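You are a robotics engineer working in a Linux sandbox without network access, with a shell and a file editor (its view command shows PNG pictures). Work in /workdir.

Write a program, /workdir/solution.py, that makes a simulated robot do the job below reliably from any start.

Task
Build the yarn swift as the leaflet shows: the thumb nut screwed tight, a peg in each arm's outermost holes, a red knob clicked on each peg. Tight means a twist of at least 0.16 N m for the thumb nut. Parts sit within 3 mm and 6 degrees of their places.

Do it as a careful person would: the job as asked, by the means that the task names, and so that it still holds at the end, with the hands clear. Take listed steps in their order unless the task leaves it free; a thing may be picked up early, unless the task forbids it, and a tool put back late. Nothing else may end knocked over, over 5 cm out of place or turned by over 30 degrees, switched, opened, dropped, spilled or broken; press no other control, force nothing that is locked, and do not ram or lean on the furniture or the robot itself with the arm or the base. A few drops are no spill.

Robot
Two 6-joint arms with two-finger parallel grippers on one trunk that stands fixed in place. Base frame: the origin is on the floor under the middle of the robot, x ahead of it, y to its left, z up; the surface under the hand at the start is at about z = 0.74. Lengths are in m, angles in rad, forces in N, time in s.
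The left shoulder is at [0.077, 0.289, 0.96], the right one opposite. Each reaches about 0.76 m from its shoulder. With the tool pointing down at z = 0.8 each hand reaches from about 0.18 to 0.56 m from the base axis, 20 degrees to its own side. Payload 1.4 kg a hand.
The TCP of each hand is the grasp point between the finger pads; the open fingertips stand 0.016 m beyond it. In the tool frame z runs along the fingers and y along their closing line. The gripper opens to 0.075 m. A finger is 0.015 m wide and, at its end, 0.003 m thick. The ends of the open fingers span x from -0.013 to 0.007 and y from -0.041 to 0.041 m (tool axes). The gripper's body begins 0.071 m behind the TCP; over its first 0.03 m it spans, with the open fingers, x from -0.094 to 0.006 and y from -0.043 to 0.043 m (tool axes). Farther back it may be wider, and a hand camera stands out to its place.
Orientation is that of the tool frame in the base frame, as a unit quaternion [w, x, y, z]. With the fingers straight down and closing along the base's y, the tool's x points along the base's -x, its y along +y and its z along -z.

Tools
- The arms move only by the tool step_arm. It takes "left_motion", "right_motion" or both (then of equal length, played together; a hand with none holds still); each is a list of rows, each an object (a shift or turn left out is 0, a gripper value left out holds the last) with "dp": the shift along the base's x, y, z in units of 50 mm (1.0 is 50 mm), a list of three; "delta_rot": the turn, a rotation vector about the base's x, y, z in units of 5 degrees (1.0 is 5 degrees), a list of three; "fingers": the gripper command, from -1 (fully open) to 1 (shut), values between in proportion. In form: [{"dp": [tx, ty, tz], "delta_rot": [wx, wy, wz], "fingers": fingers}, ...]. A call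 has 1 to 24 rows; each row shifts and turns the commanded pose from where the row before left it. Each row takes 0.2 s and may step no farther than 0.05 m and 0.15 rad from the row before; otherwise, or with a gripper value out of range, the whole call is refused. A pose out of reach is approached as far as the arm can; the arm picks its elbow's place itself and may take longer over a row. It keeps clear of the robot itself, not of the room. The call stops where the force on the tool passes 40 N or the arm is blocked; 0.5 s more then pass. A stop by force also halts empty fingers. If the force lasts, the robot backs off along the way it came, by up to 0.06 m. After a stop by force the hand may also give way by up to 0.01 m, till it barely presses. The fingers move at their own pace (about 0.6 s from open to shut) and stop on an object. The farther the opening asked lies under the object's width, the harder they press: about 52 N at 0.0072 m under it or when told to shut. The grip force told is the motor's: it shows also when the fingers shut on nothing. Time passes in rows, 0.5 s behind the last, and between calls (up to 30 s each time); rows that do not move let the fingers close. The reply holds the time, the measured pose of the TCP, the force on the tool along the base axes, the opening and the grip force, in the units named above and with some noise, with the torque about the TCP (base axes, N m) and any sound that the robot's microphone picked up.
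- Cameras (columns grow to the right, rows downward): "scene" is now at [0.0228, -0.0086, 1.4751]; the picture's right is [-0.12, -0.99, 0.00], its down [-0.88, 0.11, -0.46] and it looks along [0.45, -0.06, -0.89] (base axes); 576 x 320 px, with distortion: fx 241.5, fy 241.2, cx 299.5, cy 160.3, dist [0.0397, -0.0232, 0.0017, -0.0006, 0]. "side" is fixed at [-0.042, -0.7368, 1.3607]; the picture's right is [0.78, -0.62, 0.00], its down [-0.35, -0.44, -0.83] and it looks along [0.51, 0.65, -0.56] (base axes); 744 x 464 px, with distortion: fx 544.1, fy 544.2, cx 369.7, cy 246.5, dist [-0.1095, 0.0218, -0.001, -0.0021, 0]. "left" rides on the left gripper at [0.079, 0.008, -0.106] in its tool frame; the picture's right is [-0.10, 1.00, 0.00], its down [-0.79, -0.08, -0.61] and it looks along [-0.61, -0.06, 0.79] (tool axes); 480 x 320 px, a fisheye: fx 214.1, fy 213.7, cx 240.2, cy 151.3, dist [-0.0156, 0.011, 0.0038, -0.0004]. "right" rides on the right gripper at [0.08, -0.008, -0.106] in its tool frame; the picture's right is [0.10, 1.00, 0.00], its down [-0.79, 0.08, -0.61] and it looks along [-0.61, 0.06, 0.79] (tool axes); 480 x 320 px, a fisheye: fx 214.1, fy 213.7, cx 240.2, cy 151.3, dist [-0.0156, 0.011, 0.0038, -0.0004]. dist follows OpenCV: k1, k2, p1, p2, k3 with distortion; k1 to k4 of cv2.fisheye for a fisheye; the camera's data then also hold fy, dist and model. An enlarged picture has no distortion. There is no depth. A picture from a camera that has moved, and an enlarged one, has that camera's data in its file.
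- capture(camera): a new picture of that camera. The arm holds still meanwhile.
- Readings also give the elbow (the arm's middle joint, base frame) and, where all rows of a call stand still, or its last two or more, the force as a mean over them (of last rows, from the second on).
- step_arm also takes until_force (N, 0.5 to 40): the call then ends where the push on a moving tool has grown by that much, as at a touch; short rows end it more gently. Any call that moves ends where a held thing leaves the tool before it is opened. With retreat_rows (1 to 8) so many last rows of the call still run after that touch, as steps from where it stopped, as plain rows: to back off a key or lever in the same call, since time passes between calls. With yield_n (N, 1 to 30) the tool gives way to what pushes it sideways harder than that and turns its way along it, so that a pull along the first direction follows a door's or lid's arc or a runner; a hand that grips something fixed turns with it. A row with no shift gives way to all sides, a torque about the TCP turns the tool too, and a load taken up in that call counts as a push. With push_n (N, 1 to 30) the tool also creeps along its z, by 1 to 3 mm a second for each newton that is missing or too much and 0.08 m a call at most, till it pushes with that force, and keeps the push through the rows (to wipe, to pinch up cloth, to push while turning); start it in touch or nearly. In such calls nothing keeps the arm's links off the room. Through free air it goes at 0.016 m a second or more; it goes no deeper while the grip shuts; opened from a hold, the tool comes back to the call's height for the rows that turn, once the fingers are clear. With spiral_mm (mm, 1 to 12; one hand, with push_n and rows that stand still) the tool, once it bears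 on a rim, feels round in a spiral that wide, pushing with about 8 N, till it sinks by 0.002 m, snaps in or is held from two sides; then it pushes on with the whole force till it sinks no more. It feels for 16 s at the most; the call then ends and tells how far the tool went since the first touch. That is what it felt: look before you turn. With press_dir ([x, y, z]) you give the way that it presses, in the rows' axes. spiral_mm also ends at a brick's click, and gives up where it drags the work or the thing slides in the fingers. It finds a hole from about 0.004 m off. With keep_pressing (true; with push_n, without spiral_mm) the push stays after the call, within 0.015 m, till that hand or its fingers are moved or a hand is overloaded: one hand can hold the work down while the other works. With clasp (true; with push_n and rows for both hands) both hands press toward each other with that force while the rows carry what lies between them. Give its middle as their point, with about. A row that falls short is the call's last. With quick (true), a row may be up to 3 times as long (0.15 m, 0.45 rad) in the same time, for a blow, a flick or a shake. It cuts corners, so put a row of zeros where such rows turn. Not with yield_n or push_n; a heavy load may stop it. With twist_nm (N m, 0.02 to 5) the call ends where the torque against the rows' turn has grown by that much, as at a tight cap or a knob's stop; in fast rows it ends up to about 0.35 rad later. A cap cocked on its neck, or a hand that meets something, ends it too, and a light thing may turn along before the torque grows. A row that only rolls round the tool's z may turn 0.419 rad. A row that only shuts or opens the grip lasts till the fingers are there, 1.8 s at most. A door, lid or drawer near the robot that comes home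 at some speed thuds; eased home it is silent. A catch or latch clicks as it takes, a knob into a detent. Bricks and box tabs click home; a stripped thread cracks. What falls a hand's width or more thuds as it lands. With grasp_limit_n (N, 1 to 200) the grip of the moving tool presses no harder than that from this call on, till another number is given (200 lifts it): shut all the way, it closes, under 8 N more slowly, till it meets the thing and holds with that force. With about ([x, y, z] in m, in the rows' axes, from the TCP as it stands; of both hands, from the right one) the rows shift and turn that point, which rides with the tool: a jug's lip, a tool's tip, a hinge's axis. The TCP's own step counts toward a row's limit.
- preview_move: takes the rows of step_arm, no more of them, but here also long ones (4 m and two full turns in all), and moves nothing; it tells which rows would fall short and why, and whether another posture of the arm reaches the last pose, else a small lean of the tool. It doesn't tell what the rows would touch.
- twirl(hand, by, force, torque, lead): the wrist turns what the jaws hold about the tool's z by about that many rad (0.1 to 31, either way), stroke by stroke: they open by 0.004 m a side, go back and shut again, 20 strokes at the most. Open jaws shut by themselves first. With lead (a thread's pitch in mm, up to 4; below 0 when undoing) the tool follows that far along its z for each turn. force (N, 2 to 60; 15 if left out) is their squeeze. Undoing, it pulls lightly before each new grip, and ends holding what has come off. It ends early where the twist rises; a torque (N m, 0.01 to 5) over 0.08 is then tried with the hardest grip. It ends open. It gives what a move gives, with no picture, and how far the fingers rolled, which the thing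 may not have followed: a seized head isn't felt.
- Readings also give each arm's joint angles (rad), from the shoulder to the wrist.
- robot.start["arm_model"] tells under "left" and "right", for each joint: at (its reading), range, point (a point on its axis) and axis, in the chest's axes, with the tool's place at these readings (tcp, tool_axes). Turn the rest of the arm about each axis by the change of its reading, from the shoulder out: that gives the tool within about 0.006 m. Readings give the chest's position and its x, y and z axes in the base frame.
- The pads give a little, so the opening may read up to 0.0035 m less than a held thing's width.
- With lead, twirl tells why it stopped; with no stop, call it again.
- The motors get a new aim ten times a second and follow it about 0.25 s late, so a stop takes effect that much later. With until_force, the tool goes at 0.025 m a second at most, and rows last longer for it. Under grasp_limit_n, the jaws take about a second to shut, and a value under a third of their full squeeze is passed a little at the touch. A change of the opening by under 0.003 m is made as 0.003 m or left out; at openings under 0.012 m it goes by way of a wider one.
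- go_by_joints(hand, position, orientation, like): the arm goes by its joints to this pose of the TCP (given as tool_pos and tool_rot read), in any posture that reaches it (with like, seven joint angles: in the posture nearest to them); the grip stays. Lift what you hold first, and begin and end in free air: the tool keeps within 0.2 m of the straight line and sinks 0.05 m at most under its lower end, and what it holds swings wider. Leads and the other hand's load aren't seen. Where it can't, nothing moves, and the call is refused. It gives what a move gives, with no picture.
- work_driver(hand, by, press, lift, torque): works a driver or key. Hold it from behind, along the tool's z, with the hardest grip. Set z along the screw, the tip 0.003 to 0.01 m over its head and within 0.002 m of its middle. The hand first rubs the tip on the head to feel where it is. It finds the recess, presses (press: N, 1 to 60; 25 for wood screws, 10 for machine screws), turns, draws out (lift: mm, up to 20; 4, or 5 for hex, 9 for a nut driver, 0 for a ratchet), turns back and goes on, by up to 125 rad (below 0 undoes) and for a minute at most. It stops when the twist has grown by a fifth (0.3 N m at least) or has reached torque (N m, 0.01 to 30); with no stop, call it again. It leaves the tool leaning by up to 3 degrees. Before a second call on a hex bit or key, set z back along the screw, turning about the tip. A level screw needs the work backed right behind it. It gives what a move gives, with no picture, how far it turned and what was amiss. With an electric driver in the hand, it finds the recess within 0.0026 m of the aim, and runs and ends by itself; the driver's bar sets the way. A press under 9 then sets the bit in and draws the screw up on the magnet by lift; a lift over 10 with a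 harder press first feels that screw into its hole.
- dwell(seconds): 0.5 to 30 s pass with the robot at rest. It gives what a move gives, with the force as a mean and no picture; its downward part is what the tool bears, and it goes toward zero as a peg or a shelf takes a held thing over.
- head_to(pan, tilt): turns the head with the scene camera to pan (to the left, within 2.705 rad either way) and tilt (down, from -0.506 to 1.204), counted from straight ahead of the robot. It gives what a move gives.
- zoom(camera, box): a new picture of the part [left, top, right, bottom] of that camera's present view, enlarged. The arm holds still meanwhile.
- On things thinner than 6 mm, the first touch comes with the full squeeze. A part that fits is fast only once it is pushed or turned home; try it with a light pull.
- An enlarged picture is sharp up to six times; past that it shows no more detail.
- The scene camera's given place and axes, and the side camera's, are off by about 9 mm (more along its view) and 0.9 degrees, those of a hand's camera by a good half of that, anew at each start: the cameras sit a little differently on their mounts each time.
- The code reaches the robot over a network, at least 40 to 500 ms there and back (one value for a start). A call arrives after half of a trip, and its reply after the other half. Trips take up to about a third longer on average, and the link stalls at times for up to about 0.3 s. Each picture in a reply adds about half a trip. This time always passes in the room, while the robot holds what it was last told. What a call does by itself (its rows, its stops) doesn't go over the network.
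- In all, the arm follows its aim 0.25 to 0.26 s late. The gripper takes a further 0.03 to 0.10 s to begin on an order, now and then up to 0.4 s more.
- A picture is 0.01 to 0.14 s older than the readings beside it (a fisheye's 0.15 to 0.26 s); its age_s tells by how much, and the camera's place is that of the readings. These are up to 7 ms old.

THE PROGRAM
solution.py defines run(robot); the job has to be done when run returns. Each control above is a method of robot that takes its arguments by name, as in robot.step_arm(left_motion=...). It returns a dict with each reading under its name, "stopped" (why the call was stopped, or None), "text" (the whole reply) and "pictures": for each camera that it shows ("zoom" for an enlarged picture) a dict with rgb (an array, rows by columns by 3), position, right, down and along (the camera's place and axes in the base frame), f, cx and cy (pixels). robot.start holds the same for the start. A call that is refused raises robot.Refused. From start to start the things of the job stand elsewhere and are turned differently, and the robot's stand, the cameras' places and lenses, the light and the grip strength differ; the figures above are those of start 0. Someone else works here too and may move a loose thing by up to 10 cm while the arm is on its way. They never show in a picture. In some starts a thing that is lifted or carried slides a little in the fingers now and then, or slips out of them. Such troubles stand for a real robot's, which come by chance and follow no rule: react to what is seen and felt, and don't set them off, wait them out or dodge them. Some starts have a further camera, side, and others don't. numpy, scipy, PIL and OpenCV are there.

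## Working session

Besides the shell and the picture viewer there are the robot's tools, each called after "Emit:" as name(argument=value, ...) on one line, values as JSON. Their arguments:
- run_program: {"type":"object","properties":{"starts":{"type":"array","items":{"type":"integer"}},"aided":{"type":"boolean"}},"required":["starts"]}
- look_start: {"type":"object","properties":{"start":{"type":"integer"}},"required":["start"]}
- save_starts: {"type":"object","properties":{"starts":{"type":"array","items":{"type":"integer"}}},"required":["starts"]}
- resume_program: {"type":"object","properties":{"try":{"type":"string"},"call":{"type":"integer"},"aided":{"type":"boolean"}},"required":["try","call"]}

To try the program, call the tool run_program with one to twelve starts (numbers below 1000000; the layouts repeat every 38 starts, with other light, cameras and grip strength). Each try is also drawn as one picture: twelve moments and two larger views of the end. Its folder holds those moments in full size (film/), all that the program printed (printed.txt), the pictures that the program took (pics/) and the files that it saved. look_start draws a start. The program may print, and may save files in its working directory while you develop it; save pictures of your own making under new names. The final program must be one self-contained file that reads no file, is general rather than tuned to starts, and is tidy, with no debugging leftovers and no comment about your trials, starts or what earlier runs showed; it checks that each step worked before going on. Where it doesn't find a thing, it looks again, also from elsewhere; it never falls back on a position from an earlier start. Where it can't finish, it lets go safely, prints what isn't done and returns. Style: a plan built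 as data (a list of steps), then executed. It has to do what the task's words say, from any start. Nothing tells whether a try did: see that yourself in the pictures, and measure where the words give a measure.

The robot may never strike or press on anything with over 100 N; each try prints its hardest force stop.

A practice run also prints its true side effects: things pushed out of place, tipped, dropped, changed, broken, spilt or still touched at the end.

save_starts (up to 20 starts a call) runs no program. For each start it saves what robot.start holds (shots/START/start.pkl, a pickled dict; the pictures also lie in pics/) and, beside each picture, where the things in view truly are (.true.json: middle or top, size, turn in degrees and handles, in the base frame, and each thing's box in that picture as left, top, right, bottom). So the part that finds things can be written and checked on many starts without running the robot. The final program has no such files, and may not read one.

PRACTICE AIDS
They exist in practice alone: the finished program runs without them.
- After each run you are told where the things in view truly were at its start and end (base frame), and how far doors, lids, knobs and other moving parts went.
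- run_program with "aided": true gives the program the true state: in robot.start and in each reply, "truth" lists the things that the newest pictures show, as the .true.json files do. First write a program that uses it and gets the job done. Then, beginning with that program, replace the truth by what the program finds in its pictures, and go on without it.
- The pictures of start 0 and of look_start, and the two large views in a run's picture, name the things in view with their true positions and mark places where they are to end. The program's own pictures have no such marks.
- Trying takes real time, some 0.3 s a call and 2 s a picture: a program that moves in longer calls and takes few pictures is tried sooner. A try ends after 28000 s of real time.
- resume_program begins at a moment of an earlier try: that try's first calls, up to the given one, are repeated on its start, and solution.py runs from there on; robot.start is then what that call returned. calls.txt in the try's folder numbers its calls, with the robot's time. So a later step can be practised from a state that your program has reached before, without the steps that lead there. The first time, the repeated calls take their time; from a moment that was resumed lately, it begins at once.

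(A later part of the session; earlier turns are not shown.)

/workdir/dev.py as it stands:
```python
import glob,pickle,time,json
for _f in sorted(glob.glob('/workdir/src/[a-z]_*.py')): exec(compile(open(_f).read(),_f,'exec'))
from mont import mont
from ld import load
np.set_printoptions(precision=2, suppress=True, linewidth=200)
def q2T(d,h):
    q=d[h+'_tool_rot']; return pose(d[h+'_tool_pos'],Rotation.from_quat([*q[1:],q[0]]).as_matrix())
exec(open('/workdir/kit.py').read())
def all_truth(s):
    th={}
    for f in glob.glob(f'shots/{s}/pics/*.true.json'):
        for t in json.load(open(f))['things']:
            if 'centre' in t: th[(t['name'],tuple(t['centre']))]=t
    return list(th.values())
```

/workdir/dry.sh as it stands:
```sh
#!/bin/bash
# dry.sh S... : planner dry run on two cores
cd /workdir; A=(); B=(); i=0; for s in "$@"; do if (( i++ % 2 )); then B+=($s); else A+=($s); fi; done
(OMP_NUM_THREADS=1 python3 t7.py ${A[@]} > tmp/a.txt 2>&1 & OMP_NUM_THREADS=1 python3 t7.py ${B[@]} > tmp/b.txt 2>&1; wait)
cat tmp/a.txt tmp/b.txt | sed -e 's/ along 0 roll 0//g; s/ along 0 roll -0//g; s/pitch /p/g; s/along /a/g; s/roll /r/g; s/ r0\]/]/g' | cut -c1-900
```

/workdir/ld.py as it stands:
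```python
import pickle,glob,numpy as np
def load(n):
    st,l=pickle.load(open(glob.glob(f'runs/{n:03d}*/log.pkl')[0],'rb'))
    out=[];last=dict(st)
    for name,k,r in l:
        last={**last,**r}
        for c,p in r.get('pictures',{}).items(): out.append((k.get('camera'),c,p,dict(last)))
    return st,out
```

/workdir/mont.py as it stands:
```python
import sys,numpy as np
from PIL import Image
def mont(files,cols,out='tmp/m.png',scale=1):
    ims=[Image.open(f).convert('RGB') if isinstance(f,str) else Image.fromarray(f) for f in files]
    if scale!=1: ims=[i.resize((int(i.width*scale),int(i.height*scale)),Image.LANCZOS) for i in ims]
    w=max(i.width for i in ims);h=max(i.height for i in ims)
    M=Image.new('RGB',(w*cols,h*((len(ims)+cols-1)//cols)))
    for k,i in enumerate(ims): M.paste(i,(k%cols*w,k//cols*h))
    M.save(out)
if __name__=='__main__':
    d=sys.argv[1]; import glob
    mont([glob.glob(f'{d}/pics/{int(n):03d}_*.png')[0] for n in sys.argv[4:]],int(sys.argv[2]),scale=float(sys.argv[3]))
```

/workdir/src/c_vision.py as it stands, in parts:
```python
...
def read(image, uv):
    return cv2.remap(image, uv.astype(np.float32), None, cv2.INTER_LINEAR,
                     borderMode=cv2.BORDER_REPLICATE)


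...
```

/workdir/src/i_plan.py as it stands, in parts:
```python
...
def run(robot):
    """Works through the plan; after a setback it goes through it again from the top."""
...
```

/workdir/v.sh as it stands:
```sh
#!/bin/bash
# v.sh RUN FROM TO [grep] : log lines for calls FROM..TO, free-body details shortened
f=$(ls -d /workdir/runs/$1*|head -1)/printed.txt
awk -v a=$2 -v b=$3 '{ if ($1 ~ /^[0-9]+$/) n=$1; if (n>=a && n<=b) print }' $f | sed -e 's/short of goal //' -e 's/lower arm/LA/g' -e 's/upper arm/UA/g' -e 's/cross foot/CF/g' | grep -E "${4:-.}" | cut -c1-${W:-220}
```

Emit:
run_program(starts=[15,0,7,6], aided=true)

```text
start 15: the program ran to its end; ended at 878 s after 557 calls; force stops 0; side effects: none; picture: runs/032_start15/film.png
truly, at the start (base frame, m): cross foot middle [0.455, 0.295, 0.758], turned -88.0 degrees; swift spacer middle [0.236, 0.201, 0.766], turned 20.0 degrees; thrust washer middle [0.375, 0.21, 0.76], turned -90.0 degrees; swift arm middle [0.525, 0.235, 0.758], turned -90.0 degrees; swift arm middle [0.525, -0.195, 0.758], turned -90.0 degrees; swift peg middle [0.44, -0.212, 0.796], turned -90.0 degrees; swift peg middle [0.44, -0.257, 0.796], turned -90.0 degrees; swift peg middle [0.44, -0.302, 0.796], turned -90.0 degrees; swift peg middle [0.44, -0.347, 0.796], turned -90.0 degrees; thumb nut middle [0.254, 0.266, 0.758], turned 10.0 degrees; peg knob middle [0.479, -0.308, 0.759], turned -159.0 degrees; peg knob middle [0.442, -0.151, 0.759], turned 90.0 degrees; peg knob middle [0.243, 0.061, 0.759], turned 115.0 degrees; peg knob middle [0.327, -0.133, 0.759], turned -34.0 degrees; swift foot middle [0.385, 0.02, 0.794], turned -45.0 degrees; swift project board middle [0.395, 0.02, 0.753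], turned -90.0 degrees
truly, at the end (base frame, m): cross foot middle [0.387, 0.024, 0.758], turned -142.0 degrees; swift spacer middle [0.387, 0.025, 0.784], turned -41.0 degrees; thrust washer middle [0.387, 0.024, 0.804], turned -131.0 degrees; swift arm middle [0.388, 0.024, 0.816], turned 33.0 degrees; swift arm middle [0.388, 0.024, 0.816], turned -57.0 degrees; swift peg middle [0.522, 0.111, 0.854], turned 3.0 degrees; swift peg middle [0.254, -0.063, 0.854], turned 67.0 degrees; swift peg middle [0.476, -0.11, 0.853], turned 48.0 degrees; swift peg middle [0.3, 0.158, 0.855], turned -11.0 degrees; thumb nut middle [0.387, 0.024, 0.836], turned -24.0 degrees; peg knob middle [0.254, -0.063, 0.901], turned -108.0 degrees; peg knob middle [0.3, 0.158, 0.902], turned 96.0 degrees; peg knob middle [0.298, 0.016, 0.759], turned 127.0 degrees; peg knob middle [0.476, -0.11, 0.9], turned -47.0 degrees; red jumper middle [0.433, -0.649, 0.767], its own corners (two of the hem, then the upper outer ends) [[0.442, -0.556, 0.745], [0.486, -0.761, 0.742], [0.423, -0.67, 0.741], [0.411, -0.657, 0.741]], the middle of its top edge [0.505, -0.673, 0.742], 15% lying open
-1.0 0 0.6 -0.1] 0.94/99 E[7,0,0]t0/0
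 537   trim 3 x [1.6 2.1 -0.6 -0.1 0.5 -0.8] -> [-0.3 -0.6 -0.9 -1.0 0.3 1.0] left 0.9
 538   look [0 0.3 0.6 0 -0.2 0.1] board 0.88 | knob [-0.1 0 0 0 0.4 0] 0.65/54 E[7,0,0]t2/1 | foot [1.1 0.3 0 0 0 -0.2] 0.00/0 E[6,0,0]y-1t0/0 | lower arm [-0.4 1.1 -0.1 -0.5 -0.3 -0.4] 0.00/0 E[4,0,0]y89t0/0 | upper arm [1.1 0.4 -0.1 -0.3 0.5 -0.5] 0.98/53 E[4,0,0]y-1t1/0 | peg [1.3 0.5 -1.5 0 -0.2 -0.4] 0.93/107 E[7,1,-2]t1/0
 540   trim 2 x [-0.3 0.3 -3.0 -0.5 0.2 0.5] -> [-0.4 0.2 1.2 -0.3 -0.3 1.1] left 0.8
 541  soft  short of goal [-0.1 0 -1.5 -0.2 0.1 -0.1] F [-3.5 -4.0 -0.1] tz 0.01 open 0.0227
 541  press_knob right  
 542   soft  short of goal [-3.4 -1.9 -8.3 -1.7 0.5 0.3] F [-3.6 -7.6 1.8] tz -0.02 open 0.0227
 543   push 12 short of goal [-2.1 -1.8 0.2 -0.5 -0.2 0.1] F [-3 -4 12] tz -0.07 open 0.0227
 544   !! right {'heard': 'snap'}
 544   push 18 short of goal [1.2 0 2.2 0.3 -0.2 -0.1] F [1 2 15] tz -0.03 open 0.0227
 545   soft  short of goal [-3.7 -0.3 -7.2 -1.1 0.4 0.5] F [0 1.0 1.1] tz -0.01 open 0.0227
 546   soft  short of goal [-2.5 -0.4 -2.1 -0.1 0 0.3] F [4.8 6.8 1.6] tz 0.01 open 0.0227
 546   -> press_knob True
 546  let_go right 0.045
 547   grip 0.036 ->0.0356
 550  look [-1.9 2.0 -2.6 -0.2 -0.2 0] board 0.89 | foot [-0.2 0.2 0 0 0 0.4] 0.00/0 E[5,0,0]y-0t0/0 | lower arm [-0.1 -0.2 0 0.1 0.2 -0.5] 0.92/24 E[4,0,0]y-1t0/0 | upper arm [-0.2 0.1 0 0.2 -0.2 -0.7] 0.99/150 E[4,0,0]y90t0/0 | peg [1.6 -1.2 0.2 -0.4 0.3 -0.7] 1.00/94 E[6,1,-2]t0/0
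#### done: click knob 3 onto a peg 29 calls
== checkpoint real 1579s call 550
 550 turn_arms 0.082 0.140
 550 take <c4.2 left knob@[302, 16, 749] pitch 36 along 0 roll 0 tilt 0>
 551  travel right [250, -380, 1020] off [0.5 0.8 -2.9 0.6 0.7 -0.3]
click knob 4 onto a peg: the left hand finds no clear way
 551 recover
== checkpoint real 1583s call 551
#### done: find the parts 3 calls
== checkpoint real 1586s call 554
 554 turn_arms 0.068 0.140
 554 take <c4.2 left knob@[302, 16, 749] pitch 36 along 0 roll 0 tilt 0>
click knob 4 onto a peg: the left hand finds no clear way
 554 recover
#### done: find the parts 3 calls
== checkpoint real 1590s call 557
 557 turn_arms 0.069 0.140
 557 take <c4.2 left knob@[302, 16, 749] pitch 36 along 0 roll 0 tilt 0>
click knob 4 onto a peg: the left hand finds no clear way
 557 recover
 557 give_up
Not done: click knob 4 onto a peg; turn the arms into line with the feet; take the hands away and check the swift
total calls 557 real 1591s

start 0: the program ran to its end; ended at 1061 s after 720 calls; force stops 1, the hardest at 40 N; side effects: none; picture: runs/032_start0/film.png
truly, at the start (base frame, m): cross foot middle [0.555, 0.195, 0.758], turned -88.0 degrees; swift spacer middle [0.317, 0.04, 0.762], turned -148.0 degrees; thrust washer middle [0.475, 0.11, 0.76], turned -90.0 degrees; swift arm middle [0.625, 0.135, 0.758], turned -90.0 degrees; swift arm middle [0.625, -0.295, 0.758], turned -90.0 degrees; swift peg middle [0.54, -0.313, 0.796], turned -90.0 degrees; swift peg middle [0.54, -0.358, 0.796], turned -90.0 degrees; swift peg middle [0.54, -0.403, 0.796], turned -90.0 degrees; swift peg middle [0.54, -0.448, 0.796], turned -90.0 degrees; thumb nut middle [0.405, 0.087, 0.758], turned 165.0 degrees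; peg knob middle [0.516, -0.501, 0.754], turned -147.0 degrees; peg knob middle [0.467, -0.226, 0.759], turned 30.0 degrees; peg knob middle [0.344, -0.433, 0.759], turned -117.0 degrees; peg knob middle [0.317, -0.215, 0.75], turned 20.0 degrees; swift foot middle [0.485, -0.08, 0.794], turned -45.0 degrees; swift project board middle [0.495, -0.08, 0.753], turned -90.0 degrees
truly, at the end (base frame, m): cross foot middle [0.446, -0.08, 0.758], turned -48.0 degrees; swift spacer middle [0.446, -0.08, 0.784], turned -153.0 degrees; thrust washer middle [0.446, -0.08, 0.804], turned -108.0 degrees; swift arm middle [0.446, -0.081, 0.816], turned 39.0 degrees; swift arm middle [0.446, -0.08, 0.816], turned 129.0 degrees; swift peg middle [0.321, -0.181, 0.854], turned 51.0 degrees; swift peg middle [0.57, 0.02, 0.854], turned 27.0 degrees; swift peg middle [0.545, -0.206, 0.854], turned 35.0 degrees; swift peg middle [0.346, 0.045, 0.854], turned 49.0 degrees; thumb nut middle [0.446, -0.08, 0.836], turned 148.0 degrees; peg knob middle [0.57, 0.02, 0.901], turned 12.0 degrees; peg knob middle [0.321, -0.181, 0.901], turned 170.0 degrees; peg knob middle [0.545, -0.206, 0.901], turned 26.0 degrees; peg knob middle [0.346, 0.045, 0.901], turned -52.0 degrees
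truly, parts that move: second right window handle turns from 0 (shut) to 90 (open) degrees: 0 at the start, 0 to 0 on the way, 0 at the end
.0 0.5 1.2 0.2 0.5 0] left 1.0
 691  grip 0.000 ->0.0224
 691  forget knob@[380, -405, 749]
 692  -> take True
 692 insert right peg@[346, 41, 810] 
 693  travel right [347, 41, 938] off [11 -10 -4 -1 0 -1]
 693  line_up right peg@[346, 41, 810]  0.007
 695   look [-0.4 2.4 -2.6 -0.5 0.3 0] board 0.89 | knob [1.2 0 1.5 0 -0.5 0] 0.94/85 E[3,-2,1]t1/1 | foot [0.1 -0.4 0 0 0 -0.1] 1.00/18 E[3,-1,0]y0t0/0 | lower arm [0.5 -0.3 0.2 0 0.4 -0.2] 0.98/61 E[3,0,0]y0t0/0 | upper arm [-0.3 -0.7 0.4 0.3 0.1 0] 0.99/264 E[3,0,0]y89t0/0 | peg [-0.4 -0.7 -0.1 0 0 0] 1.00/110 E[3,-2,0]t0/0
 701   trim 6 x [12 -13 -17 -0 -0 -0] -> [0.1 1.5 0.2 1.1 0.4 -0.1] left 2.6
 702   look [-0.8 0.3 -0.2 0.1 0.3 0.1] board 0.79 | knob [0 0 0.1 0 -0.8 0] 0.87/53 E[2,-2,2]t1/0 | foot [0.4 0.1 0 0 0 -0.1] 0.00/0 E[3,-1,0]y0t0/0 | lower arm [0.2 0 -0.1 0.3 -1.0 -0.4] 0.00/0 E[3,0,0]y1t1/0 | upper arm [-0.1 -0.2 -0.1 -0.7 -0.2 -0.4] 1.00/112 E[3,0,0]y89t1/0 | peg [0 -1.3 0.8 -0.3 -0.2 -0.4] 0.98/60 E[3,-2,1]t1/0
 704   trim 2 x [1.9 1.5 1.0 0.7 0.5 -0.6] -> [0 0.3 0.1 0.3 1.0 -0.5] left 0.4
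 705  soft  short of goal [0 -0.3 -0.2 0 0.1 -0.1] F [-5.7 -4.8 -2.4] tz -0.02 open 0.0224
 705  press_knob right  
 706   soft  short of goal [-5.8 1.5 -7.0 -0.5 0.9 0.6] F [-1.3 -2.8 1.8] tz 0.06 open 0.0224
 707   push 12 short of goal [0.9 -2.1 1.8 -0.5 -0.7 0.1] F [-0 1 12] tz -0.02 open 0.0224
 708   push 18 short of goal [0.8 -0.8 2.4 -0.3 -0.7 0] F [0 3 14] tz 0.04 open 0.0224
 709   push 23 short of goal [1.3 -1.1 3.6 -0.1 -0.7 0] F [0 0 15] tz 0.01 open 0.0224
 710   !! right {'heard': 'snap'}
 710   push 28 short of goal [1.8 -1.1 7.6 0.2 -1.1 -0.1] F [-3 -3 18] tz 0.00 open 0.0228
 711   soft  short of goal [-1.9 0.1 -4.0 -0.2 0.4 0.3] F [-0.7 0.7 0.2] tz 0.05 open 0.0228
 712   soft  short of goal [-1.4 -1.3 0.5 -0.1 0.4 -0.1] F [4.5 6.8 1.0] tz -0.06 open 0.0228
 712   -> press_knob True
 712  let_go right 0.045
 713   grip 0.036 ->0.0357
 716  look [0.1 -0.5 0.1 0.3 0 0.1] board 0.93 | foot [-0.7 -0.9 0 0 0 0.3] 1.00/20 E[3,-2,0]y1t0/0 | lower arm [-0.6 -0.8 0 -0.3 0.7 -1.6] 1.00/62 E[3,-1,0]y0t0/0 | upper arm [-0.7 0.4 0.1 0.6 0.6 -0.7] 1.00/253 E[3,-1,0]y90t0/0 | peg [-0.7 -1.4 -1.9 0.3 0.5 -0.7] 1.00/59 E[3,-2,0]t0/0
#### done: click knob 4 onto a peg 40 calls
== checkpoint real 1852s call 716
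 716 turn_arms 0.044 0.052
 717 travel right [250, -380, 1020] off [13 8 -5 2 0 0]
#### done: take the hands away and check the swift 4 calls
The yarn swift is built.
total calls 720 real 1859s

start 7: the program ran to its end; ended at 1465 s after 887 calls; force stops 0; side effects: none; picture: runs/032_start7/film.png
truly, at the start (base frame, m): cross foot middle [0.405, 0.245, 0.758], turned -88.0 degrees; swift spacer middle [0.32, 0.331, 0.766], turned -127.0 degrees; thrust washer middle [0.325, 0.16, 0.76], turned -90.0 degrees; swift arm middle [0.475, 0.185, 0.758], turned -90.0 degrees; swift arm middle [0.475, -0.245, 0.758], turned -90.0 degrees; swift peg middle [0.39, -0.262, 0.796], turned -90.0 degrees; swift peg middle [0.39, -0.307, 0.796], turned -90.0 degrees; swift peg middle [0.39, -0.352, 0.796], turned -90.0 degrees; swift peg middle [0.39, -0.397, 0.796], turned -90.0 degrees; thumb nut middle [0.239, 0.242, 0.758], turned -170.0 degrees; peg knob middle [0.525, -0.303, 0.75], turned 87.0 degrees; peg knob middle [0.413, -0.218, 0.759], turned 14.0 degrees; peg knob middle [0.229, -0.248, 0.759], turned 38.0 degrees; peg knob middle [0.253, -0.177, 0.759], turned -149.0 degrees; swift foot middle [0.335, -0.03, 0.794], turned -45.0 degrees; swift project board middle [0.345, -0.03, 0.753], turned -90.0 degrees
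truly, at the end (base frame, m): cross foot middle [0.358, -0.02, 0.758], turned -6.0 degrees; swift spacer middle [0.357, -0.019, 0.784], turned 169.0 degrees; thrust washer middle [0.357, -0.019, 0.804], turned -132.0 degrees; swift arm middle [0.357, -0.02, 0.816], turned -96.0 degrees; swift arm middle [0.357, -0.02, 0.816], turned -7.0 degrees; swift peg middle [0.374, 0.14, 0.854], turned -104.0 degrees; swift peg middle [0.516, -0.039, 0.853], turned -102.0 degrees; swift peg middle [0.199, 0.0, 0.855], turned -41.0 degrees; swift peg middle [0.341, -0.179, 0.854], turned -62.0 degrees; thumb nut middle [0.357, -0.019, 0.836], turned 144.0 degrees; peg knob middle [0.516, -0.039, 0.9], turned 115.0 degrees; peg knob middle [0.199, 0.0, 0.902], turned 64.0 degrees; peg knob middle [0.374, 0.14, 0.901], turned -15.0 degrees; peg knob middle [0.341, -0.179, 0.901], turned -150.0 degrees; red jumper middle [0.383, -0.699, 0.767], its own corners (two of the hem, then the upper outer ends) [[0.392, -0.606, 0.745], [0.436, -0.811, 0.742], [0.373, -0.72, 0.741], [0.361, -0.707, 0.741]], the middle of its top edge [0.455, -0.723, 0.742], 15% lying open; swift project board middle [0.345, -0.03, 0.753], turned -90.0 degrees
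.0 1.6 1.1 0.1 -0.5 -2.0] -> [0.1 -0.2 0.6 -0.3 -0.4 -1.4] left 0.3
 867   look [0.3 -0.2 0.3 0.1 0 -0.1] board 1.00 | knob [0 0 0 0 0.5 0] 0.65/51 E[-3,-12,1]t1/2 | foot [0 -0.2 0 0 0 0] 0.00/0 E[-3,-8,0]y-1t0/0 | lower arm [0 0.2 0 0.1 -0.1 0] 0.00/0 E[-3,-8,0]y-1t1/0 | upper arm [0.2 0 0 -0.1 -0.1 0] 1.00/20 E[-3,-8,0]y89t1/0 | peg [0.2 0 0.3 -0.1 0 0] 0.93/92 E[-4,-12,1]t1/0
 867   trim 0 x [0 0.2 0.6 -0.3 -0.8 -1.3] -> [0 0.2 0.6 -0.3 -0.8 -1.3] left 0.4
 868  soft  short of goal [0.5 0.2 1.7 0.1 -0.2 0.1] F [-0.7 0.5 1.3] tz 0.01 open 0.0226
 868  press_knob right  
 869   soft  short of goal [0.2 -4.7 -4.5 -0.4 0.8 -0.7] F [-9.0 -3.9 -0.8] tz 0.07 open 0.0226
 870   push 12 short of goal [-1.2 -3.1 5.6 0.8 0.4 -0.2] F [-4 -2 10] tz 0.05 open 0.0226
 871   !! right {'heard': 'snap'}
 871   push 18 short of goal [1.8 -0.6 8.4 1.1 -0.3 -0.2] F [6 3 16] tz 0.03 open 0.0226
 872   soft  short of goal [0.4 -2.6 -6.3 -0.2 0.1 -0.2] F [-2.8 -1.2 -3.5] tz 0.03 open 0.0226
 873   soft  short of goal [1.0 5.9 6.1 0.5 -1.1 0.6] F [8.3 2.4 1.4] tz 0.12 open 0.0226
 873   -> press_knob True
 873  let_go right 0.045
 874   grip 0.036 ->0.0357
 877  look [-1.3 2.9 0.6 0 -0.3 -0.1] board 0.97 | foot [1.9 1.2 0 0 0 1.0] 0.85/13 E[-4,-6,0]y-0t0/0 | lower arm [-1.9 -1.3 0 -0.1 -0.5 -1.9] 0.63/65 E[-4,-6,0]y-1t0/0 | upper arm [-1.2 1.9 0 -0.5 0.2 -2.4] 1.00/66 E[-4,-6,0]y89t0/0 | peg [-3.5 -3.7 -1.1 -0.3 0.6 -2.4] 0.81/91 E[-4,-8,0]t0/0
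#### done: click knob 4 onto a peg 74 calls
== checkpoint real 2657s call 877
 877 turn_arms 0.075 0.052
 877  push_arms 0.075
 878   travel right [302, -86, 865] off [4 7 11 2 -2 0]
 879   look [5.8 1.7 -5.7 0.8 0.5 0.3] board 0.94 | foot [1.7 -0.8 0 0 0 -0.6] 1.00/33 E[-3,-5,0]y-1t0/0 | lower arm [-1.6 0.5 -0.1 0.1 0.1 -0.8] 0.94/133 E[-3,-5,0]y-2t0/0 | upper arm [0.2 1.7 0 0.1 0 -0.6] 0.98/98 E[-3,-5,0]y88t0/0
 881   soft  short of goal [-2.3 -9.8 -5.8 -1.3 0.8 -0.8] F [-4.9 -2.3 0.8] tz -0.09 open 0.0000
 883   look [-0.4 -0.4 -0.7 -0.2 -0.1 0.1] board 0.94 | foot [-0.5 -0.6 0 0 0 -0.1] 0.98/44 E[-2,-5,0]y-1t0/0 | lower arm [0.7 0.7 0.1 -0.2 0.3 -0.8] 1.00/155 E[-2,-5,0]y-1t0/0 | upper arm [0.8 -0.8 0 0.3 0.2 -1.3] 0.73/124 E[-2,-5,0]y88t0/0
 883   -> push_arms True
#### done: turn the arms into line with the feet 6 calls
== checkpoint real 2671s call 883
 884 travel right [250, -380, 1020] off [4.7 -1.8 3.0 -0.3 -0.4 -0.6]
#### done: take the hands away and check the swift 4 calls
The yarn swift is built.
total calls 887 real 2678s

start 6: the program ran to its end; ended at 1703 s after 1006 calls; force stops 0; side effects: none; picture: runs/032_start6/film.png
truly, at the start (base frame, m): cross foot middle [0.505, 0.295, 0.758], turned -88.0 degrees; swift spacer middle [0.273, 0.149, 0.763], turned -121.0 degrees; thrust washer middle [0.425, 0.21, 0.76], turned -90.0 degrees; swift arm middle [0.575, 0.235, 0.758], turned -90.0 degrees; swift arm middle [0.575, -0.195, 0.758], turned -90.0 degrees; swift peg middle [0.49, -0.213, 0.796], turned -90.0 degrees; swift peg middle [0.49, -0.258, 0.796], turned -90.0 degrees; swift peg middle [0.49, -0.303, 0.796], turned -90.0 degrees; swift peg middle [0.49, -0.348, 0.796], turned -90.0 degrees; thumb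 nut middle [0.263, 0.308, 0.754], turned 91.0 degrees; peg knob middle [0.288, -0.37, 0.759], turned 97.0 degrees; peg knob middle [0.428, -0.203, 0.759], turned -29.0 degrees; peg knob middle [0.358, -0.345, 0.759], turned 177.0 degrees; peg knob middle [0.296, -0.031, 0.759], turned -19.0 degrees; swift foot middle [0.435, 0.02, 0.794], turned -45.0 degrees; swift project board middle [0.445, 0.02, 0.753], turned -90.0 degrees
truly, at the end (base frame, m): cross foot middle [0.409, 0.049, 0.758], turned 11.0 degrees; swift spacer middle [0.41, 0.05, 0.784], turned -93.0 degrees; thrust washer middle [0.41, 0.05, 0.804], turned 177.0 degrees; swift arm middle [0.409, 0.049, 0.816], turned 91.0 degrees; swift arm middle [0.409, 0.049, 0.816], turned 0.0 degrees; swift peg middle [0.49, -0.213, 0.796], turned -90.0 degrees; swift peg middle [0.49, -0.258, 0.796], turned -90.0 degrees; swift peg middle [0.49, -0.303, 0.796], turned -90.0 degrees; swift peg middle [0.49, -0.348, 0.796], turned -90.0 degrees; thumb nut middle [0.41, 0.049, 0.834], turned 28.0 degrees; peg knob middle [0.288, -0.37, 0.759], turned 97.0 degrees; peg knob middle [0.428, -0.203, 0.759], turned -29.0 degrees; peg knob middle [0.358, -0.345, 0.759], turned 177.0 degrees; peg knob middle [0.368, -0.181, 0.759], turned -46.0 degrees; swift foot middle [0.409, 0.049, 0.794], turned -78.0 degrees; red jumper middle [0.483, -0.649, 0.767], its own corners (two of the hem, then the upper outer ends) [[0.492, -0.556, 0.745], [0.535, -0.761, 0.742], [0.472, -0.67, 0.741], [0.46, -0.657, 0.741]], the middle of its top edge [0.555, -0.674, 0.742], 15% lying open
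 7.4] tz 0.11 open 0.0269
 979  push 9 short of goal [0.8 0.5 0.5 0.3 -0.1 -0.5] F [4.3 -3.0 8.1] tz 0.11 open 0.0269
 980  push 9 short of goal [-0.1 -1.6 0.8 0.2 0.1 -1.3] F [2.7 -2.7 7.6] tz 0.10 open 0.0269
 981  soft  short of goal [-0.1 0.6 -0.9 -0.1 0.2 0.1] F [-0.9 1.1 2.2] tz -0.01 open 0.0269
 982  grip 0.055 ->0.0549
 986  look [0.3 0.2 -0.1 -0.1 0.1 0] board 0.84 | foot [-0.9 0.2 0 0 0 -0.5] 0.54/39 E[-12,20,0]y0t0/0 | lower arm [-0 -1 0 -0 0 -20] 0.70/271 E[-12,20,0]y89t1/0 | upper arm [-1 -0 0 0 0 -20] 0.85/239 E[-12,20,0]y1t1/0 | nut [-0.4 0.1 -4.0 0 0 -0.5] 0.58/105 E[-12,20,-3]t0/0
 987  trim 1 x [-0.8 2.4 -5.9 0.5 0.3 0.1] -> [0.3 1.2 -0.4 0.1 -0.3 0.1] left 0.8
 988  grip 0.000 ->0.0269
 989  push 9 short of goal [-0.6 -1.8 1.1 -0.6 -0.2 -0.5] F [-5.1 2.5 7.6] tz 0.12 open 0.0269
 990  push 9 short of goal [1.3 -0.6 0.8 -0.2 -0.6 -0.5] F [-6.7 3.0 8.9] tz 0.11 open 0.0269
 991  push 9 short of goal [1.6 -1.6 0.7 -0.5 -0.5 -0.7] F [-5.4 4.2 8.3] tz 0.13 open 0.0269
 992  push 9 short of goal [1.8 -1.6 0.4 -0.2 -0.4 -0.7] F [-5.0 3.7 9.3] tz 0.17 open 0.0269
 993  push 9 short of goal [0.8 -1.3 -0.3 -0.2 0.2 -0.6] F [4.9 -4.2 8.9] tz 0.15 open 0.0269
 994  push 9 short of goal [0.9 -1.0 0.2 0.3 0.1 -0.9] F [3.9 -2.8 8.8] tz 0.11 open 0.0269
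 995  push 9 short of goal [-0.1 -0.6 0.2 0.2 0.2 -0.8] F [2.9 -2.6 8.5] tz 0.13 open 0.0269
 996  push 9 short of goal [-1.3 -1.9 0.4 -0.1 0.3 -1.1] F [2.6 -2.3 8.0] tz 0.11 open 0.0269
 997  soft  short of goal [-0.3 0.6 -1.1 -0.2 0.2 0.2] F [0.4 1.3 2.3] tz -0.04 open 0.0269
 998  grip 0.055 ->0.0549
1002  look [-0.2 -0.1 0.1 -0.1 0.1 0] board 0.82 | foot [0.3 -0.2 0 0 0 0] 0.87/23 E[-12,20,0]y0t0/0 | lower arm [0 0 -0 -0 -0 -19] 0.80/279 E[-12,20,0]y90t0/0 | upper arm [-0 -0 -0 -0 0 -18] 0.99/154 E[-12,20,0]y1t0/0 | nut [0.7 0 -3.6 0 0 0] 0.52/126 E[-13,19,-2]t0/0
screw the thumb nut tight: the nut does not come tight
1002 recover
1003  soft  short of goal [0 -0.3 0.5 0.2 0 -0.1] F [0 -0.6 -1.0] tz -0.01 open 0.0549
1004  grip 0.069 ->0.0689
1005 give_up
1006  travel left [250, 360, 1020] off [0.6 -1.6 -3.4 -0.7 1.2 -0.5]
Not done: screw the thumb nut tight; push peg 1 into an outermost hole; push peg 2 into an outermost hole; push peg 3 into an outermost hole; push peg 4 into an outermost hole; click knob 1 onto a peg; click knob 2 onto a peg; click knob 3 onto a peg; click knob 4 onto a peg; turn the arms into line with the feet; take the hands away and check the swift
total calls 1006 real 4310s
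```

```bash
cd /workdir
for s in 15 0 7 6; do echo "== $s"; grep -E '^(####|[a-z]|Not|The)' runs/032_start$s/printed.txt | sed -e 's/#### done: //' | tr '\n' '|' | cut -c1-1500; echo; done; grep -n '!!' runs/032_start*/printed.txt | grep -v snap | cut -c1-260
```

```text
== 15
find the parts 13 calls|clear the room for the swift 3 calls|lap the cross foot over the foot 25 calls|put the spacer on the bolt 29 calls|put the washer on the bolt 20 calls|put the arm with its notch up on the bolt 25 calls|lap the other arm over it 36 calls|the nut did not go in; once more|put the thumb nut on the bolt 55 calls|screw the thumb nut tight 118 calls|push peg 1 into an outermost hole 29 calls|push peg 2 into an outermost hole 37 calls|push peg 3 into an outermost hole 26 calls|push peg 4 into an outermost hole 44 calls|click knob 1 onto a peg 31 calls|click knob 2 onto a peg 30 calls|click knob 3 onto a peg 29 calls|click knob 4 onto a peg: the left hand finds no clear way|find the parts 3 calls|click knob 4 onto a peg: the left hand finds no clear way|find the parts 3 calls|click knob 4 onto a peg: the left hand finds no clear way|Not done: click knob 4 onto a peg; turn the arms into line with the feet; take the hands away and check the swift|total calls 557 real 1591s|

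== 0
find the parts 13 calls|set the foot within reach 15 calls|lap the cross foot over the foot 37 calls|put the spacer on the bolt 49 calls|put the washer on the bolt 21 calls|put the arm with its notch up on the bolt 28 calls|lap the other arm over it: the right hand finds no clear way|find the parts 5 calls|lap the other arm over it 33 calls|put the thumb nut on the bolt 29 calls|screw the thumb nut tight 110 calls|push peg 1 into an outermost hole 25 calls|push peg 2 into an outermost hole 31 calls|push peg 3 into an outermost hole 32 calls|push peg 4 into an outermost hole 39 calls|click knob 1 onto a peg 35 calls|click knob 2 onto a peg 33 calls|click knob 3 onto a peg 59 calls|click knob 4 onto a peg: the right hand does not reach that far|find the parts 4 calls|click knob 4 onto a peg: the right hand finds no clear way|find the parts 4 calls|click knob 4 onto a peg 40 calls|take the hands away and check the swift 4 calls|The yarn swift is built.|total calls 720 real 1859s|

== 7
find the parts 13 calls|set the foot within reach 15 calls|clear the room for the swift 15 calls|lap the cross foot over the foot: the left hand does not reach the cross foot's place|find the parts 4 calls|lap the cross foot over the foot 33 calls|put the spacer on the bolt 26 calls|put the washer on the bolt 29 calls|put the arm with its notch up on the bolt 26 calls|lap the other arm over it: the right hand finds no clear way|find the parts: the right hand did not arrive|find the parts 3 calls|lap the other arm over it 24 calls|put the thumb nut on the bolt 33 calls|screw the thumb nut tight 111 calls|push peg 1 into an outermost hole 32 calls|push peg 2 into an outermost hole 22 calls|push peg 3 into an outermost hole 24 calls|push peg 4 into an outermost hole 27 calls|click knob 1 onto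 a peg 27 calls|the knob did not go in; once more|the knob did not go in; once more|click knob 2 onto a peg 65 calls|click knob 3 onto a peg: the right hand finds no clear way|find the parts 4 calls|click knob 3 onto a peg 32 calls|the knob did not go in; once more|the knob did not go in; once more|the knob did not go in; once more|the knob did not go in; once more|click knob 4 onto a peg: the knob does not go in|find the parts 4 calls|the knob did not go in; once more|the knob did not go in; once more|the knob did not go in; once more|the knob did not go in; once more|click knob 4 onto a peg: the knob does not go in|find the parts 5 calls|the knob did not go in; once more|click knob 4 onto 

== 6
find the parts 37 calls|set the foot within reach 17 calls|clear the room for the swift 17 calls|lap the cross foot over the foot 26 calls|put the spacer on the bolt 43 calls|put the washer on the bolt 24 calls|put the arm with its notch up on the bolt 23 calls|lap the other arm over it: the right hand finds no clear way|find the parts 4 calls|lap the other arm over it 21 calls|the nut did not go in; once more|put the thumb nut on the bolt 47 calls|screw the thumb nut tight: the nut does not come tight|find the parts 4 calls|screw the thumb nut tight: the nut does not come tight|find the parts 4 calls|screw the thumb nut tight: the nut does not come tight|Not done: screw the thumb nut tight; push peg 1 into an outermost hole; push peg 2 into an outermost hole; push peg 3 into an outermost hole; push peg 4 into an outermost hole; click knob 1 onto a peg; click knob 2 onto a peg; click knob 3 onto a peg; click knob 4 onto a peg; turn the arms into line with the feet; take the hands away and check the swift|total calls 1006 real 4310s|

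runs/032_start0/printed.txt:10:  10   !! left {'left hand out of reach, approached as far as the arm can': 'row 13 (row 13: joint 4 at its end (1 is at the shoulder); short by 0.005 m and 0.035 rad)'}
runs/032_start0/printed.txt:539: 562   !! right {'stopped': 'stopped in row 5 (right hand): the force on the tool passed its limit at 40 N (the readings are from after the stop); the commanded pose is now the measured one'}
runs/032_start0/printed.txt:662: 673 !! left {'left hand out of reach, approached as far as the arm can': 'row 17 (row 17: joint 4 at its end (1 is at the shoulder); short by 0.011 m and 0.035 rad)'}
runs/032_start7/printed.txt:684: 682   !! right {'stopped': 'stopped in row 3 (right hand): the arm was blocked; the commanded pose is now the measured one'}
```

```bash
cd /workdir && grep -n "screw" runs/032_start6/printed.txt | head; for s in 15 0 7 6; do echo "== $s"; awk '/ screw /{f=1} /done: screw|does not come tight/{f=0} f' runs/032_start$s/printed.txt | awk '/ push /{for(i=1;i<=NF;i++) if($i=="tz") printf "%s%s ", ($3=="17"?"*":""),$(i+1)*100} /grip 0.055/{printf "\n"} /look/{n=split($0,a,"|"); split(a[3],b," "); printf "[LA %s nut %s] ", b[8], a[n]}' | sed -e 's/nut  nut \[[^]]*\]//' | head -32; done
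```

```text
304: 272 screw nut@[398, 64, 831]
462:screw the thumb nut tight: the nut does not come tight
470: 485 screw nut@[396, 65, 822]
669:screw the thumb nut tight: the nut does not come tight
677: 744 screw nut@[396, 65, 822]
876:screw the thumb nut tight: the nut does not come tight
882:Not done: screw the thumb nut tight; push peg 1 into an outermost hole; push peg 2 into an outermost hole; push peg 3 into an outermost hole; push peg 4 into an outermost hole; click knob 1 onto a peg; click knob 2 onto a peg; click knob 3 onto a peg; click knob 4 onto a peg; turn the arms into line with the feet; take the hands away and check the swift
== 15
[LA -0.1]  0.62/140 E[7,0,1]t0/0] [LA 0.2] nut  nut [0.7 0.5 -0.1 0 0 0.2] 0.43/94 E[7,1,1]t0/0] 9 5 6 
[LA -0.4]  0.32/96 E[7,-1,1]t0/0] 10 9 
[LA -0.2]  0.52/94 E[6,-2,1]t0/0] 7 6 
[LA 0.1]  0.48/91 E[7,-1,2]t0/0] 6 6 
[LA -0.4]  0.38/93 E[7,-2,2]t0/0] 11 7 
[LA 0.2]  0.47/93 E[7,-2,2]t0/0] 5 10 
[LA 0]  0.42/93 E[7,-2,1]t0/0] 7 10 
[LA -0.1]  0.45/154 E[6,-2,1]t0/0] 8 9 6 10 8 12 8 6 
[LA 0]  0.60/153 E[6,-2,1]t0/0] 8 9 5 5 12 11 13 6 
[LA -0.2]  0.58/153 E[6,-1,1]t0/0] 6 24 *31 *47 
[LA -5.8]  0.56/155 E[6,-2,1]t0/0] == 0
[LA 0.2]  0.57/127 E[3,0,1]t0/0] [LA 0.7] nut  nut [-0.9 -1.8 -1.0 0 0 0] 0.38/87 E[3,-1,0]t0/0] 8 7 9 
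[LA -0.1]  0.40/88 E[3,0,0]t0/0] 8 8 
[LA 0]  0.45/86 E[3,-1,0]t0/0] 8 9 
[LA -0.2]  0.39/87 E[3,-3,0]t0/0] 11 6 
[LA 0]  0.42/88 E[4,-2,1]t0/0] 9 6 
[LA -0.1]  0.49/86 E[4,-2,1]t0/0] 8 12 
[LA -0.1]  0.39/87 E[4,-2,1]t0/0] 9 8 
[LA -0.4]  0.58/146 E[3,0,0]t0/0] 7 7 13 8 6 10 9 6 
[LA -0.8]  0.60/146 E[3,-1,0]t0/0] 11 8 9 9 11 8 12 7 
[LA 0.4]  0.57/143 E[2,-1,0]t0/0] 10 25 *47 
[LA -3.7]  0.59/143 E[2,0,0]t0/0] == 7
[LA 0]  0.50/129 E[-4,-8,1]t0/0] [LA -0.1] nut  nut [-0.8 -0.7 0 0 0 0] 0.40/92 E[-4,-9,1]t0/0] 6 10 10 
[LA -0.2]  0.38/99 E[-6,-10,1]t0/0] 7 12 
[LA 0]  0.43/92 E[-6,-10,1]t0/0] 9 8 
[LA -0.2]  0.42/93 E[-6,-10,1]t0/0] 9 11 
[LA 0]  0.37/92 E[-5,-10,1]t0/0] 6 8 
[LA 0]  0.48/93 E[-5,-10,1]t0/0] 9 13 
[LA 0]  0.43/92 E[-5,-10,1]t0/0] 9 8 
[LA -0.1]  0.45/152 E[-4,-10,1]t0/0] 10 8 10 11 7 9 7 10 
[LA -0.1]  0.50/147 E[-4,-10,1]t0/0] 12 4 6 10 3 11 9 8 
[LA 0]  0.50/153 E[-4,-10,0]t0/0] 8 25 *42 
[LA -1.2]  0.58/151 E[-4,-10,0]t0/0] == 6
[LA 0.1]  0.48/128 E[-12,16,4]t0/0] [LA -0.3] nut  nut [-0.3 -0.3 -1.0 0 0 -0.2] 0.28/89 E[-12,16,3]t0/0] 10 13 14 
[LA -33]  0.59/66 E[-12,19,-2]t0/0] 10 12 
[LA 44]  0.49/89 E[-14,18,-1]t0/0] 13 13 
[LA -20]  0.46/68 E[-14,17,-1]t0/0] 15 11 
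[LA -15]  0.58/60 E[-14,19,-3]t0/0] 12 15 
[LA -14]  0.44/66 E[-15,18,-2]t0/0] 14 16 
[LA -30]  0.47/87 E[-15,17,-1]t0/0] 11 15 
[LA -24]  0.70/125 E[-12,17,-1]t0/0] 12 11 10 15 10 10 13 16 
[LA -18]  0.59/112 E[-12,18,-2]t0/0] 14 14 9 14 17 17 13 12 
[LA -24]  0.66/113 E[-12,17,-2]t0/0] 11 11 10 12 12 12 13 9 
[LA -22]  0.60/115 E[-12,18,-2]t0/0] 12 15 13 13 13 15 20 13 
[LA -29]  0.59/116 E[-12,18,-2]t0/0] 12 10 10 14 13 10 13 13 
[LA -17]  0.57/107 E[-12,18,-2]t0/0] 12 15 11 13 15 13 15 11 
[LA -23]  0.58/111 E[-12,19,-2]t0/0] 11 14 14 12 10 12 17 11 
[LA -19]  0.65/110 E[-12,19,-2]t0/0] 15 13 15 15 16 10 15 14 
[LA -17]  0.56/110 E[-13,20,-2]t0/0] [LA 0] nut  nut [-4.6 0.7 0 0 0 0] 0.47/95 E[-12,20,-2]t0/0] [LA 0.5] nut  nut [-0.7 -0.9 -0.2 0 0 0.6] 0.56/66 E[-13,21,-3]t0/0] 12 10 12 11 12 11 15 14 
[LA -25]  0.65/113 E[-12,18,-2]t0/0] 12 12 16 7 15 12 12 16 
[LA -17]  0.66/111 E[-12,20,-2]t0/0] 10 16 10 11 9 16 14 16 
[LA -23]  0.66/122 E[-12,19,-2]t0/0] 15 14 13 10 13 16 15 12 
[LA -22]  0.61/105 E[-13,20,-3]t0/0] 16 14 18 14 15 12 15 13 
[LA -37]  0.61/110 E[-12,20,-2]t0/0] 13 15 11 12 12 12 13 13 
[LA -20]  0.59/120 E[-12,20,-2]t0/0] 10 11 15 14 16 15 8 12 
[LA -16]  0.52/103 E[-12,20,-3]t0/0] 10 17 14 10 14 13 17 12 
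[LA -20]  0.52/104 E[-12,20,-3]t0/0] 11 13 9 15 13 11 11 10 
[LA -24]  0.62/114 E[-12,20,-2]t0/0] 12 12 13 15 15 17 12 15 
[LA -20]  0.61/110 E[-12,20,-3]t0/0] 10 11 15 15 16 12 12 14 
[LA -24]  0.61/104 E[-11,20,-3]t0/0] 11 11 14 14 16 12 12 10 
[LA -25]  0.63/106 E[-12,20,-4]t0/0] 16 11 12 15 16 11 9 12 
[LA -18]  0.62/123 E[-11,20,-2]t0/0] 12 10 14 14 15 13 16 15 
[LA -21]  0.62/105 E[-11,20,-3]t0/0] 16 11 11 15 12 15 13 12 
[LA -18]  0.57/109 E[-11,20,-3]t0/0] [LA 0] nut  nut [-3.3 1.6 0 0 0 -0.9] 0.49/98 E[-11,20,-3]t0/0] [LA 0.1] nut  nut [-1.0 1.9 0.6 0 0 0.5] 0.49/65 E[-9,21,-2]t0/0] 13 13 12 14 15 15 16 11 
[LA -17]  0.67/136 E[-13,19,-2]t0/0] 14 9 12 10 12 9 13 9 
```

```bash
cd /workdir && cat > t17.py <<'E'
exec(open('dev.py').read())
st,log=pickle.load(open('runs/032_start6/log.pkl','rb')); last=None
for i,(n,k,r) in enumerate(log[:310]):
    for t in r.get('truth',[]):
        if t['name']=='thumb nut' and 'centre' in t:
            s=(tuple(np.round(np.array(t['centre'])*1000)),round(t['tilt']),round(t['yaw']))
            if s!=last: print(i+1,n,s); last=s
            break
print(t)
E
python3 t17.py; W=170 ./v.sh 032_start6 205 290 'take|set_down|inspect|let_go|insert|slide|soft|push|did not|nut \[' | sed -e 's/| foot.*//' 
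```

```text
1 head_to ((np.float64(263.0), np.float64(308.0), np.float64(754.0)), 90, 91)
232 step_arm ((np.float64(263.0), np.float64(307.0), np.float64(754.0)), 90, 92)
233 step_arm ((np.float64(286.0), np.float64(308.0), np.float64(779.0)), 91, 92)
234 step_arm ((np.float64(399.0), np.float64(296.0), np.float64(796.0)), 166, 40)
235 capture ((np.float64(400.0), np.float64(296.0), np.float64(796.0)), 166, 40)
237 step_arm ((np.float64(409.0), np.float64(293.0), np.float64(761.0)), 168, 40)
238 step_arm ((np.float64(408.0), np.float64(294.0), np.float64(758.0)), 180, 40)
248 step_arm ((np.float64(400.0), np.float64(294.0), np.float64(791.0)), 179, 40)
249 step_arm ((np.float64(404.0), np.float64(44.0), np.float64(865.0)), 180, 9)
252 step_arm ((np.float64(410.0), np.float64(47.0), np.float64(855.0)), 174, 10)
253 step_arm ((np.float64(411.0), np.float64(47.0), np.float64(855.0)), 174, 10)
256 step_arm ((np.float64(410.0), np.float64(48.0), np.float64(849.0)), 174, 10)
257 step_arm ((np.float64(410.0), np.float64(48.0), np.float64(849.0)), 175, 10)
258 step_arm ((np.float64(410.0), np.float64(48.0), np.float64(859.0)), 175, 10)
259 capture ((np.float64(410.0), np.float64(49.0), np.float64(859.0)), 175, 10)
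261 step_arm ((np.float64(411.0), np.float64(47.0), np.float64(855.0)), 175, 11)
262 step_arm ((np.float64(409.0), np.float64(48.0), np.float64(854.0)), 176, 11)
264 step_arm ((np.float64(410.0), np.float64(48.0), np.float64(855.0)), 176, 11)
265 step_arm ((np.float64(410.0), np.float64(47.0), np.float64(855.0)), 176, 11)
267 step_arm ((np.float64(408.0), np.float64(49.0), np.float64(842.0)), 177, 11)
268 step_arm ((np.float64(408.0), np.float64(49.0), np.float64(838.0)), 177, 9)
269 step_arm ((np.float64(408.0), np.float64(49.0), np.float64(834.0)), 180, 8)
279 step_arm ((np.float64(409.0), np.float64(49.0), np.float64(834.0)), 179, 8)
280 step_arm ((np.float64(409.0), np.float64(49.0), np.float64(834.0)), 179, -20)
281 step_arm ((np.float64(408.0), np.float64(48.0), np.float64(834.0)), 180, -139)
282 step_arm ((np.float64(408.0), np.float64(48.0), np.float64(834.0)), 179, 137)
284 step_arm ((np.float64(408.0), np.float64(48.0), np.float64(834.0)), 180, 137)
290 step_arm ((np.float64(408.0), np.float64(48.0), np.float64(834.0)), 179, 138)
291 step_arm ((np.float64(409.0), np.float64(49.0), np.float64(834.0)), 180, 18)
292 step_arm ((np.float64(408.0), np.float64(49.0), np.float64(834.0)), 180, -95)
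300 step_arm ((np.float64(408.0), np.float64(49.0), np.float64(834.0)), 180, 145)
301 step_arm ((np.float64(408.0), np.float64(49.0), np.float64(834.0)), 179, 32)
303 step_arm ((np.float64(408.0), np.float64(49.0), np.float64(834.0)), 180, 32)
309 step_arm ((np.float64(407.0), np.float64(49.0), np.float64(834.0)), 180, 30)
310 step_arm ((np.float64(408.0), np.float64(50.0), np.float64(834.0)), 180, -91)
{'name': 'thumb nut', 'centre': [0.408, 0.05, 0.834], 'size': [0.028, 0.028, 0.019], 'yaw': -91.0, 'tilt': 180, 'foot_top_z': [0.825, 0.844]}
 217  soft  [-2 -2 -11 -1 1 -0] F [-0.4 -1.1 0.4] tz 0.01 open 0.0298
 218  push 4 [1.2 0.5 3.4 0.4 -0.2 -0.1] F [1.7 2.2 1.5] tz 0.01 open 0.0298
 218  slide_down right  
 219   soft  [0.2 -1.5 -1.9 -0.3 0 0.2] F [-7.0 -5.8 -2.3] tz 0.09 open 0.0298
 221   soft  [-0.5 0.6 -5.8 -0.1 0.1 0.4] F [-0.8 0.1 1.3] tz -0.08 open 0.0298
 221   -> slide_down True
 221  let_go right 0.035
 225  take <c8.3 left nut@[234, 320, 754] pitch 57 along 0 roll 0 tilt 90>
 227   inspect left nut@[234, 320, 754]
 229    look [2.0 2.2 -4.5 -0.9 -0.8 0.3] board 1.00 | nut [0 0.8 0.2 0.1 0 0] 0.59/61 E[-20,13,0]t90/90
 233   -> take True
 233  set_down left 
 236   look [-4.0 2.7 4.2 0.4 0.8 0] board 0.72 | nut [-0.2 -0.4 4.7 -0.3 0.1 -0.1] 0.71/112 E[-16,20,1]t14/14
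 237   soft  [-1.7 1.8 -2.9 0.3 0.3 0.1] F [0 2.4 2.7] tz -0.03 open 0.0267
 237   let_go left 0.050
 239   inspect left nut@[393, 311, 749]
 241    look [0 0.3 -0.7 0 -0.2 0.1] board 0.75 | nut [-1.5 0.7 0 0 0 0] 0.41/138 E[-15,19,0]t0/0
 241 take <c2.2 left nut@[393, 313, 749] pitch 12 along 0 roll 0 tilt 0>
 242  inspect left nut@[393, 313, 749]
 244   look [0.5 -2.2 0 -0.8 -0.5 -0.2] board 0.78 | nut [-0.5 -2.2 0 0 0 0.1] 0.55/115 E[-16,17,1]t0/0
 248  -> take True
 248 insert left foot@[397, 66, 749] 
 251   look [1.2 -2.1 0.8 0.6 0.5 -0.1] board 0.93 | nut [-0.8 0 -1.3 -0.1 3.9 0] 0.53/129 E[-11,16,1]t5/0 
 255   look [-0.5 0.8 0.1 0.1 -0.1 -0.1] board 0.93 | nut [0.3 -0.1 -0.2 -0.1 -0.7 0] 0.58/139 E[-11,16,0]t1/6 
 256  soft  [-1.5 1.3 -7.3 0.6 0.9 0.1] F [-6.0 3.9 3.6] tz -0.01 open 0.0269
 257  push 4 [-1.2 1.3 -6.8 0.5 0.7 0.1] F [-6.0 3.6 7.0] tz 0.03 open 0.0269
 257  slide_down left  
 257   -> slide_down False
the nut did not go in; once more
 258  soft  [-0.7 0.1 -0.2 -0.1 -0.1 0.1] F [-1.6 0.7 -3.6] tz -0.03 open 0.0269
 260   look [0.2 0.2 -1.3 0 0.3 0.2] board 0.93 | nut [0.4 0.1 -0.2 0 -0.1 0] 0.52/129 E[-11,15,0]t0/5 
 266   look [-0.3 -0.2 0.6 0.2 -0.2 -0.1] board 1.00 | nut [0.4 -0.2 -0.2 0 -1.2 0] 0.38/81 E[-11,16,0]t1/4 
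 267  soft  [-0.1 0.1 0.4 0 0.1 0] F [-4.1 2.3 0.1] tz 0.02 open 0.0269
 267  slide_down left  
 268   soft  [0.1 -0.2 0.9 -0.1 -0.3 0.3] F [4.1 -5.5 -0.9] tz 0.10 open 0.0269
 268   -> slide_down True
 268  let_go left 0.030
 272  look [-0.1 -0.9 -0.2 -0.1 0.2 0] board 0.93 
 275  look [-0.2 2.0 0.4 -0.6 -0.6 -0.2] board 0.83 
 277  look [0.2 0.2 1.4 -0.1 0.1 -0.1] board 0.22 
 280  push 9 [-1.3 -2.4 0.1 -0.5 0.1 -0.7] F [-4.3 1.4 9.4] tz 0.10 open 0.0265
 281  push 9 [0.6 2.0 -1.1 1.0 -0.5 -0.8] F [5 -3 10] tz 0.13 open 0.0265
 282  push 9 [0.6 -0.6 -0.3 0.3 -0.1 -0.4] F [2.2 -3.4 8.6] tz 0.14 open 0.0265
 283  soft  [-0.4 0 -1.3 -0.1 0.3 0.1] F [1.5 -2.0 2.2] tz 0.00 open 0.0265
 287  look [-0.1 0.1 1.5 -0.1 0.1 0] board 0.17 
```

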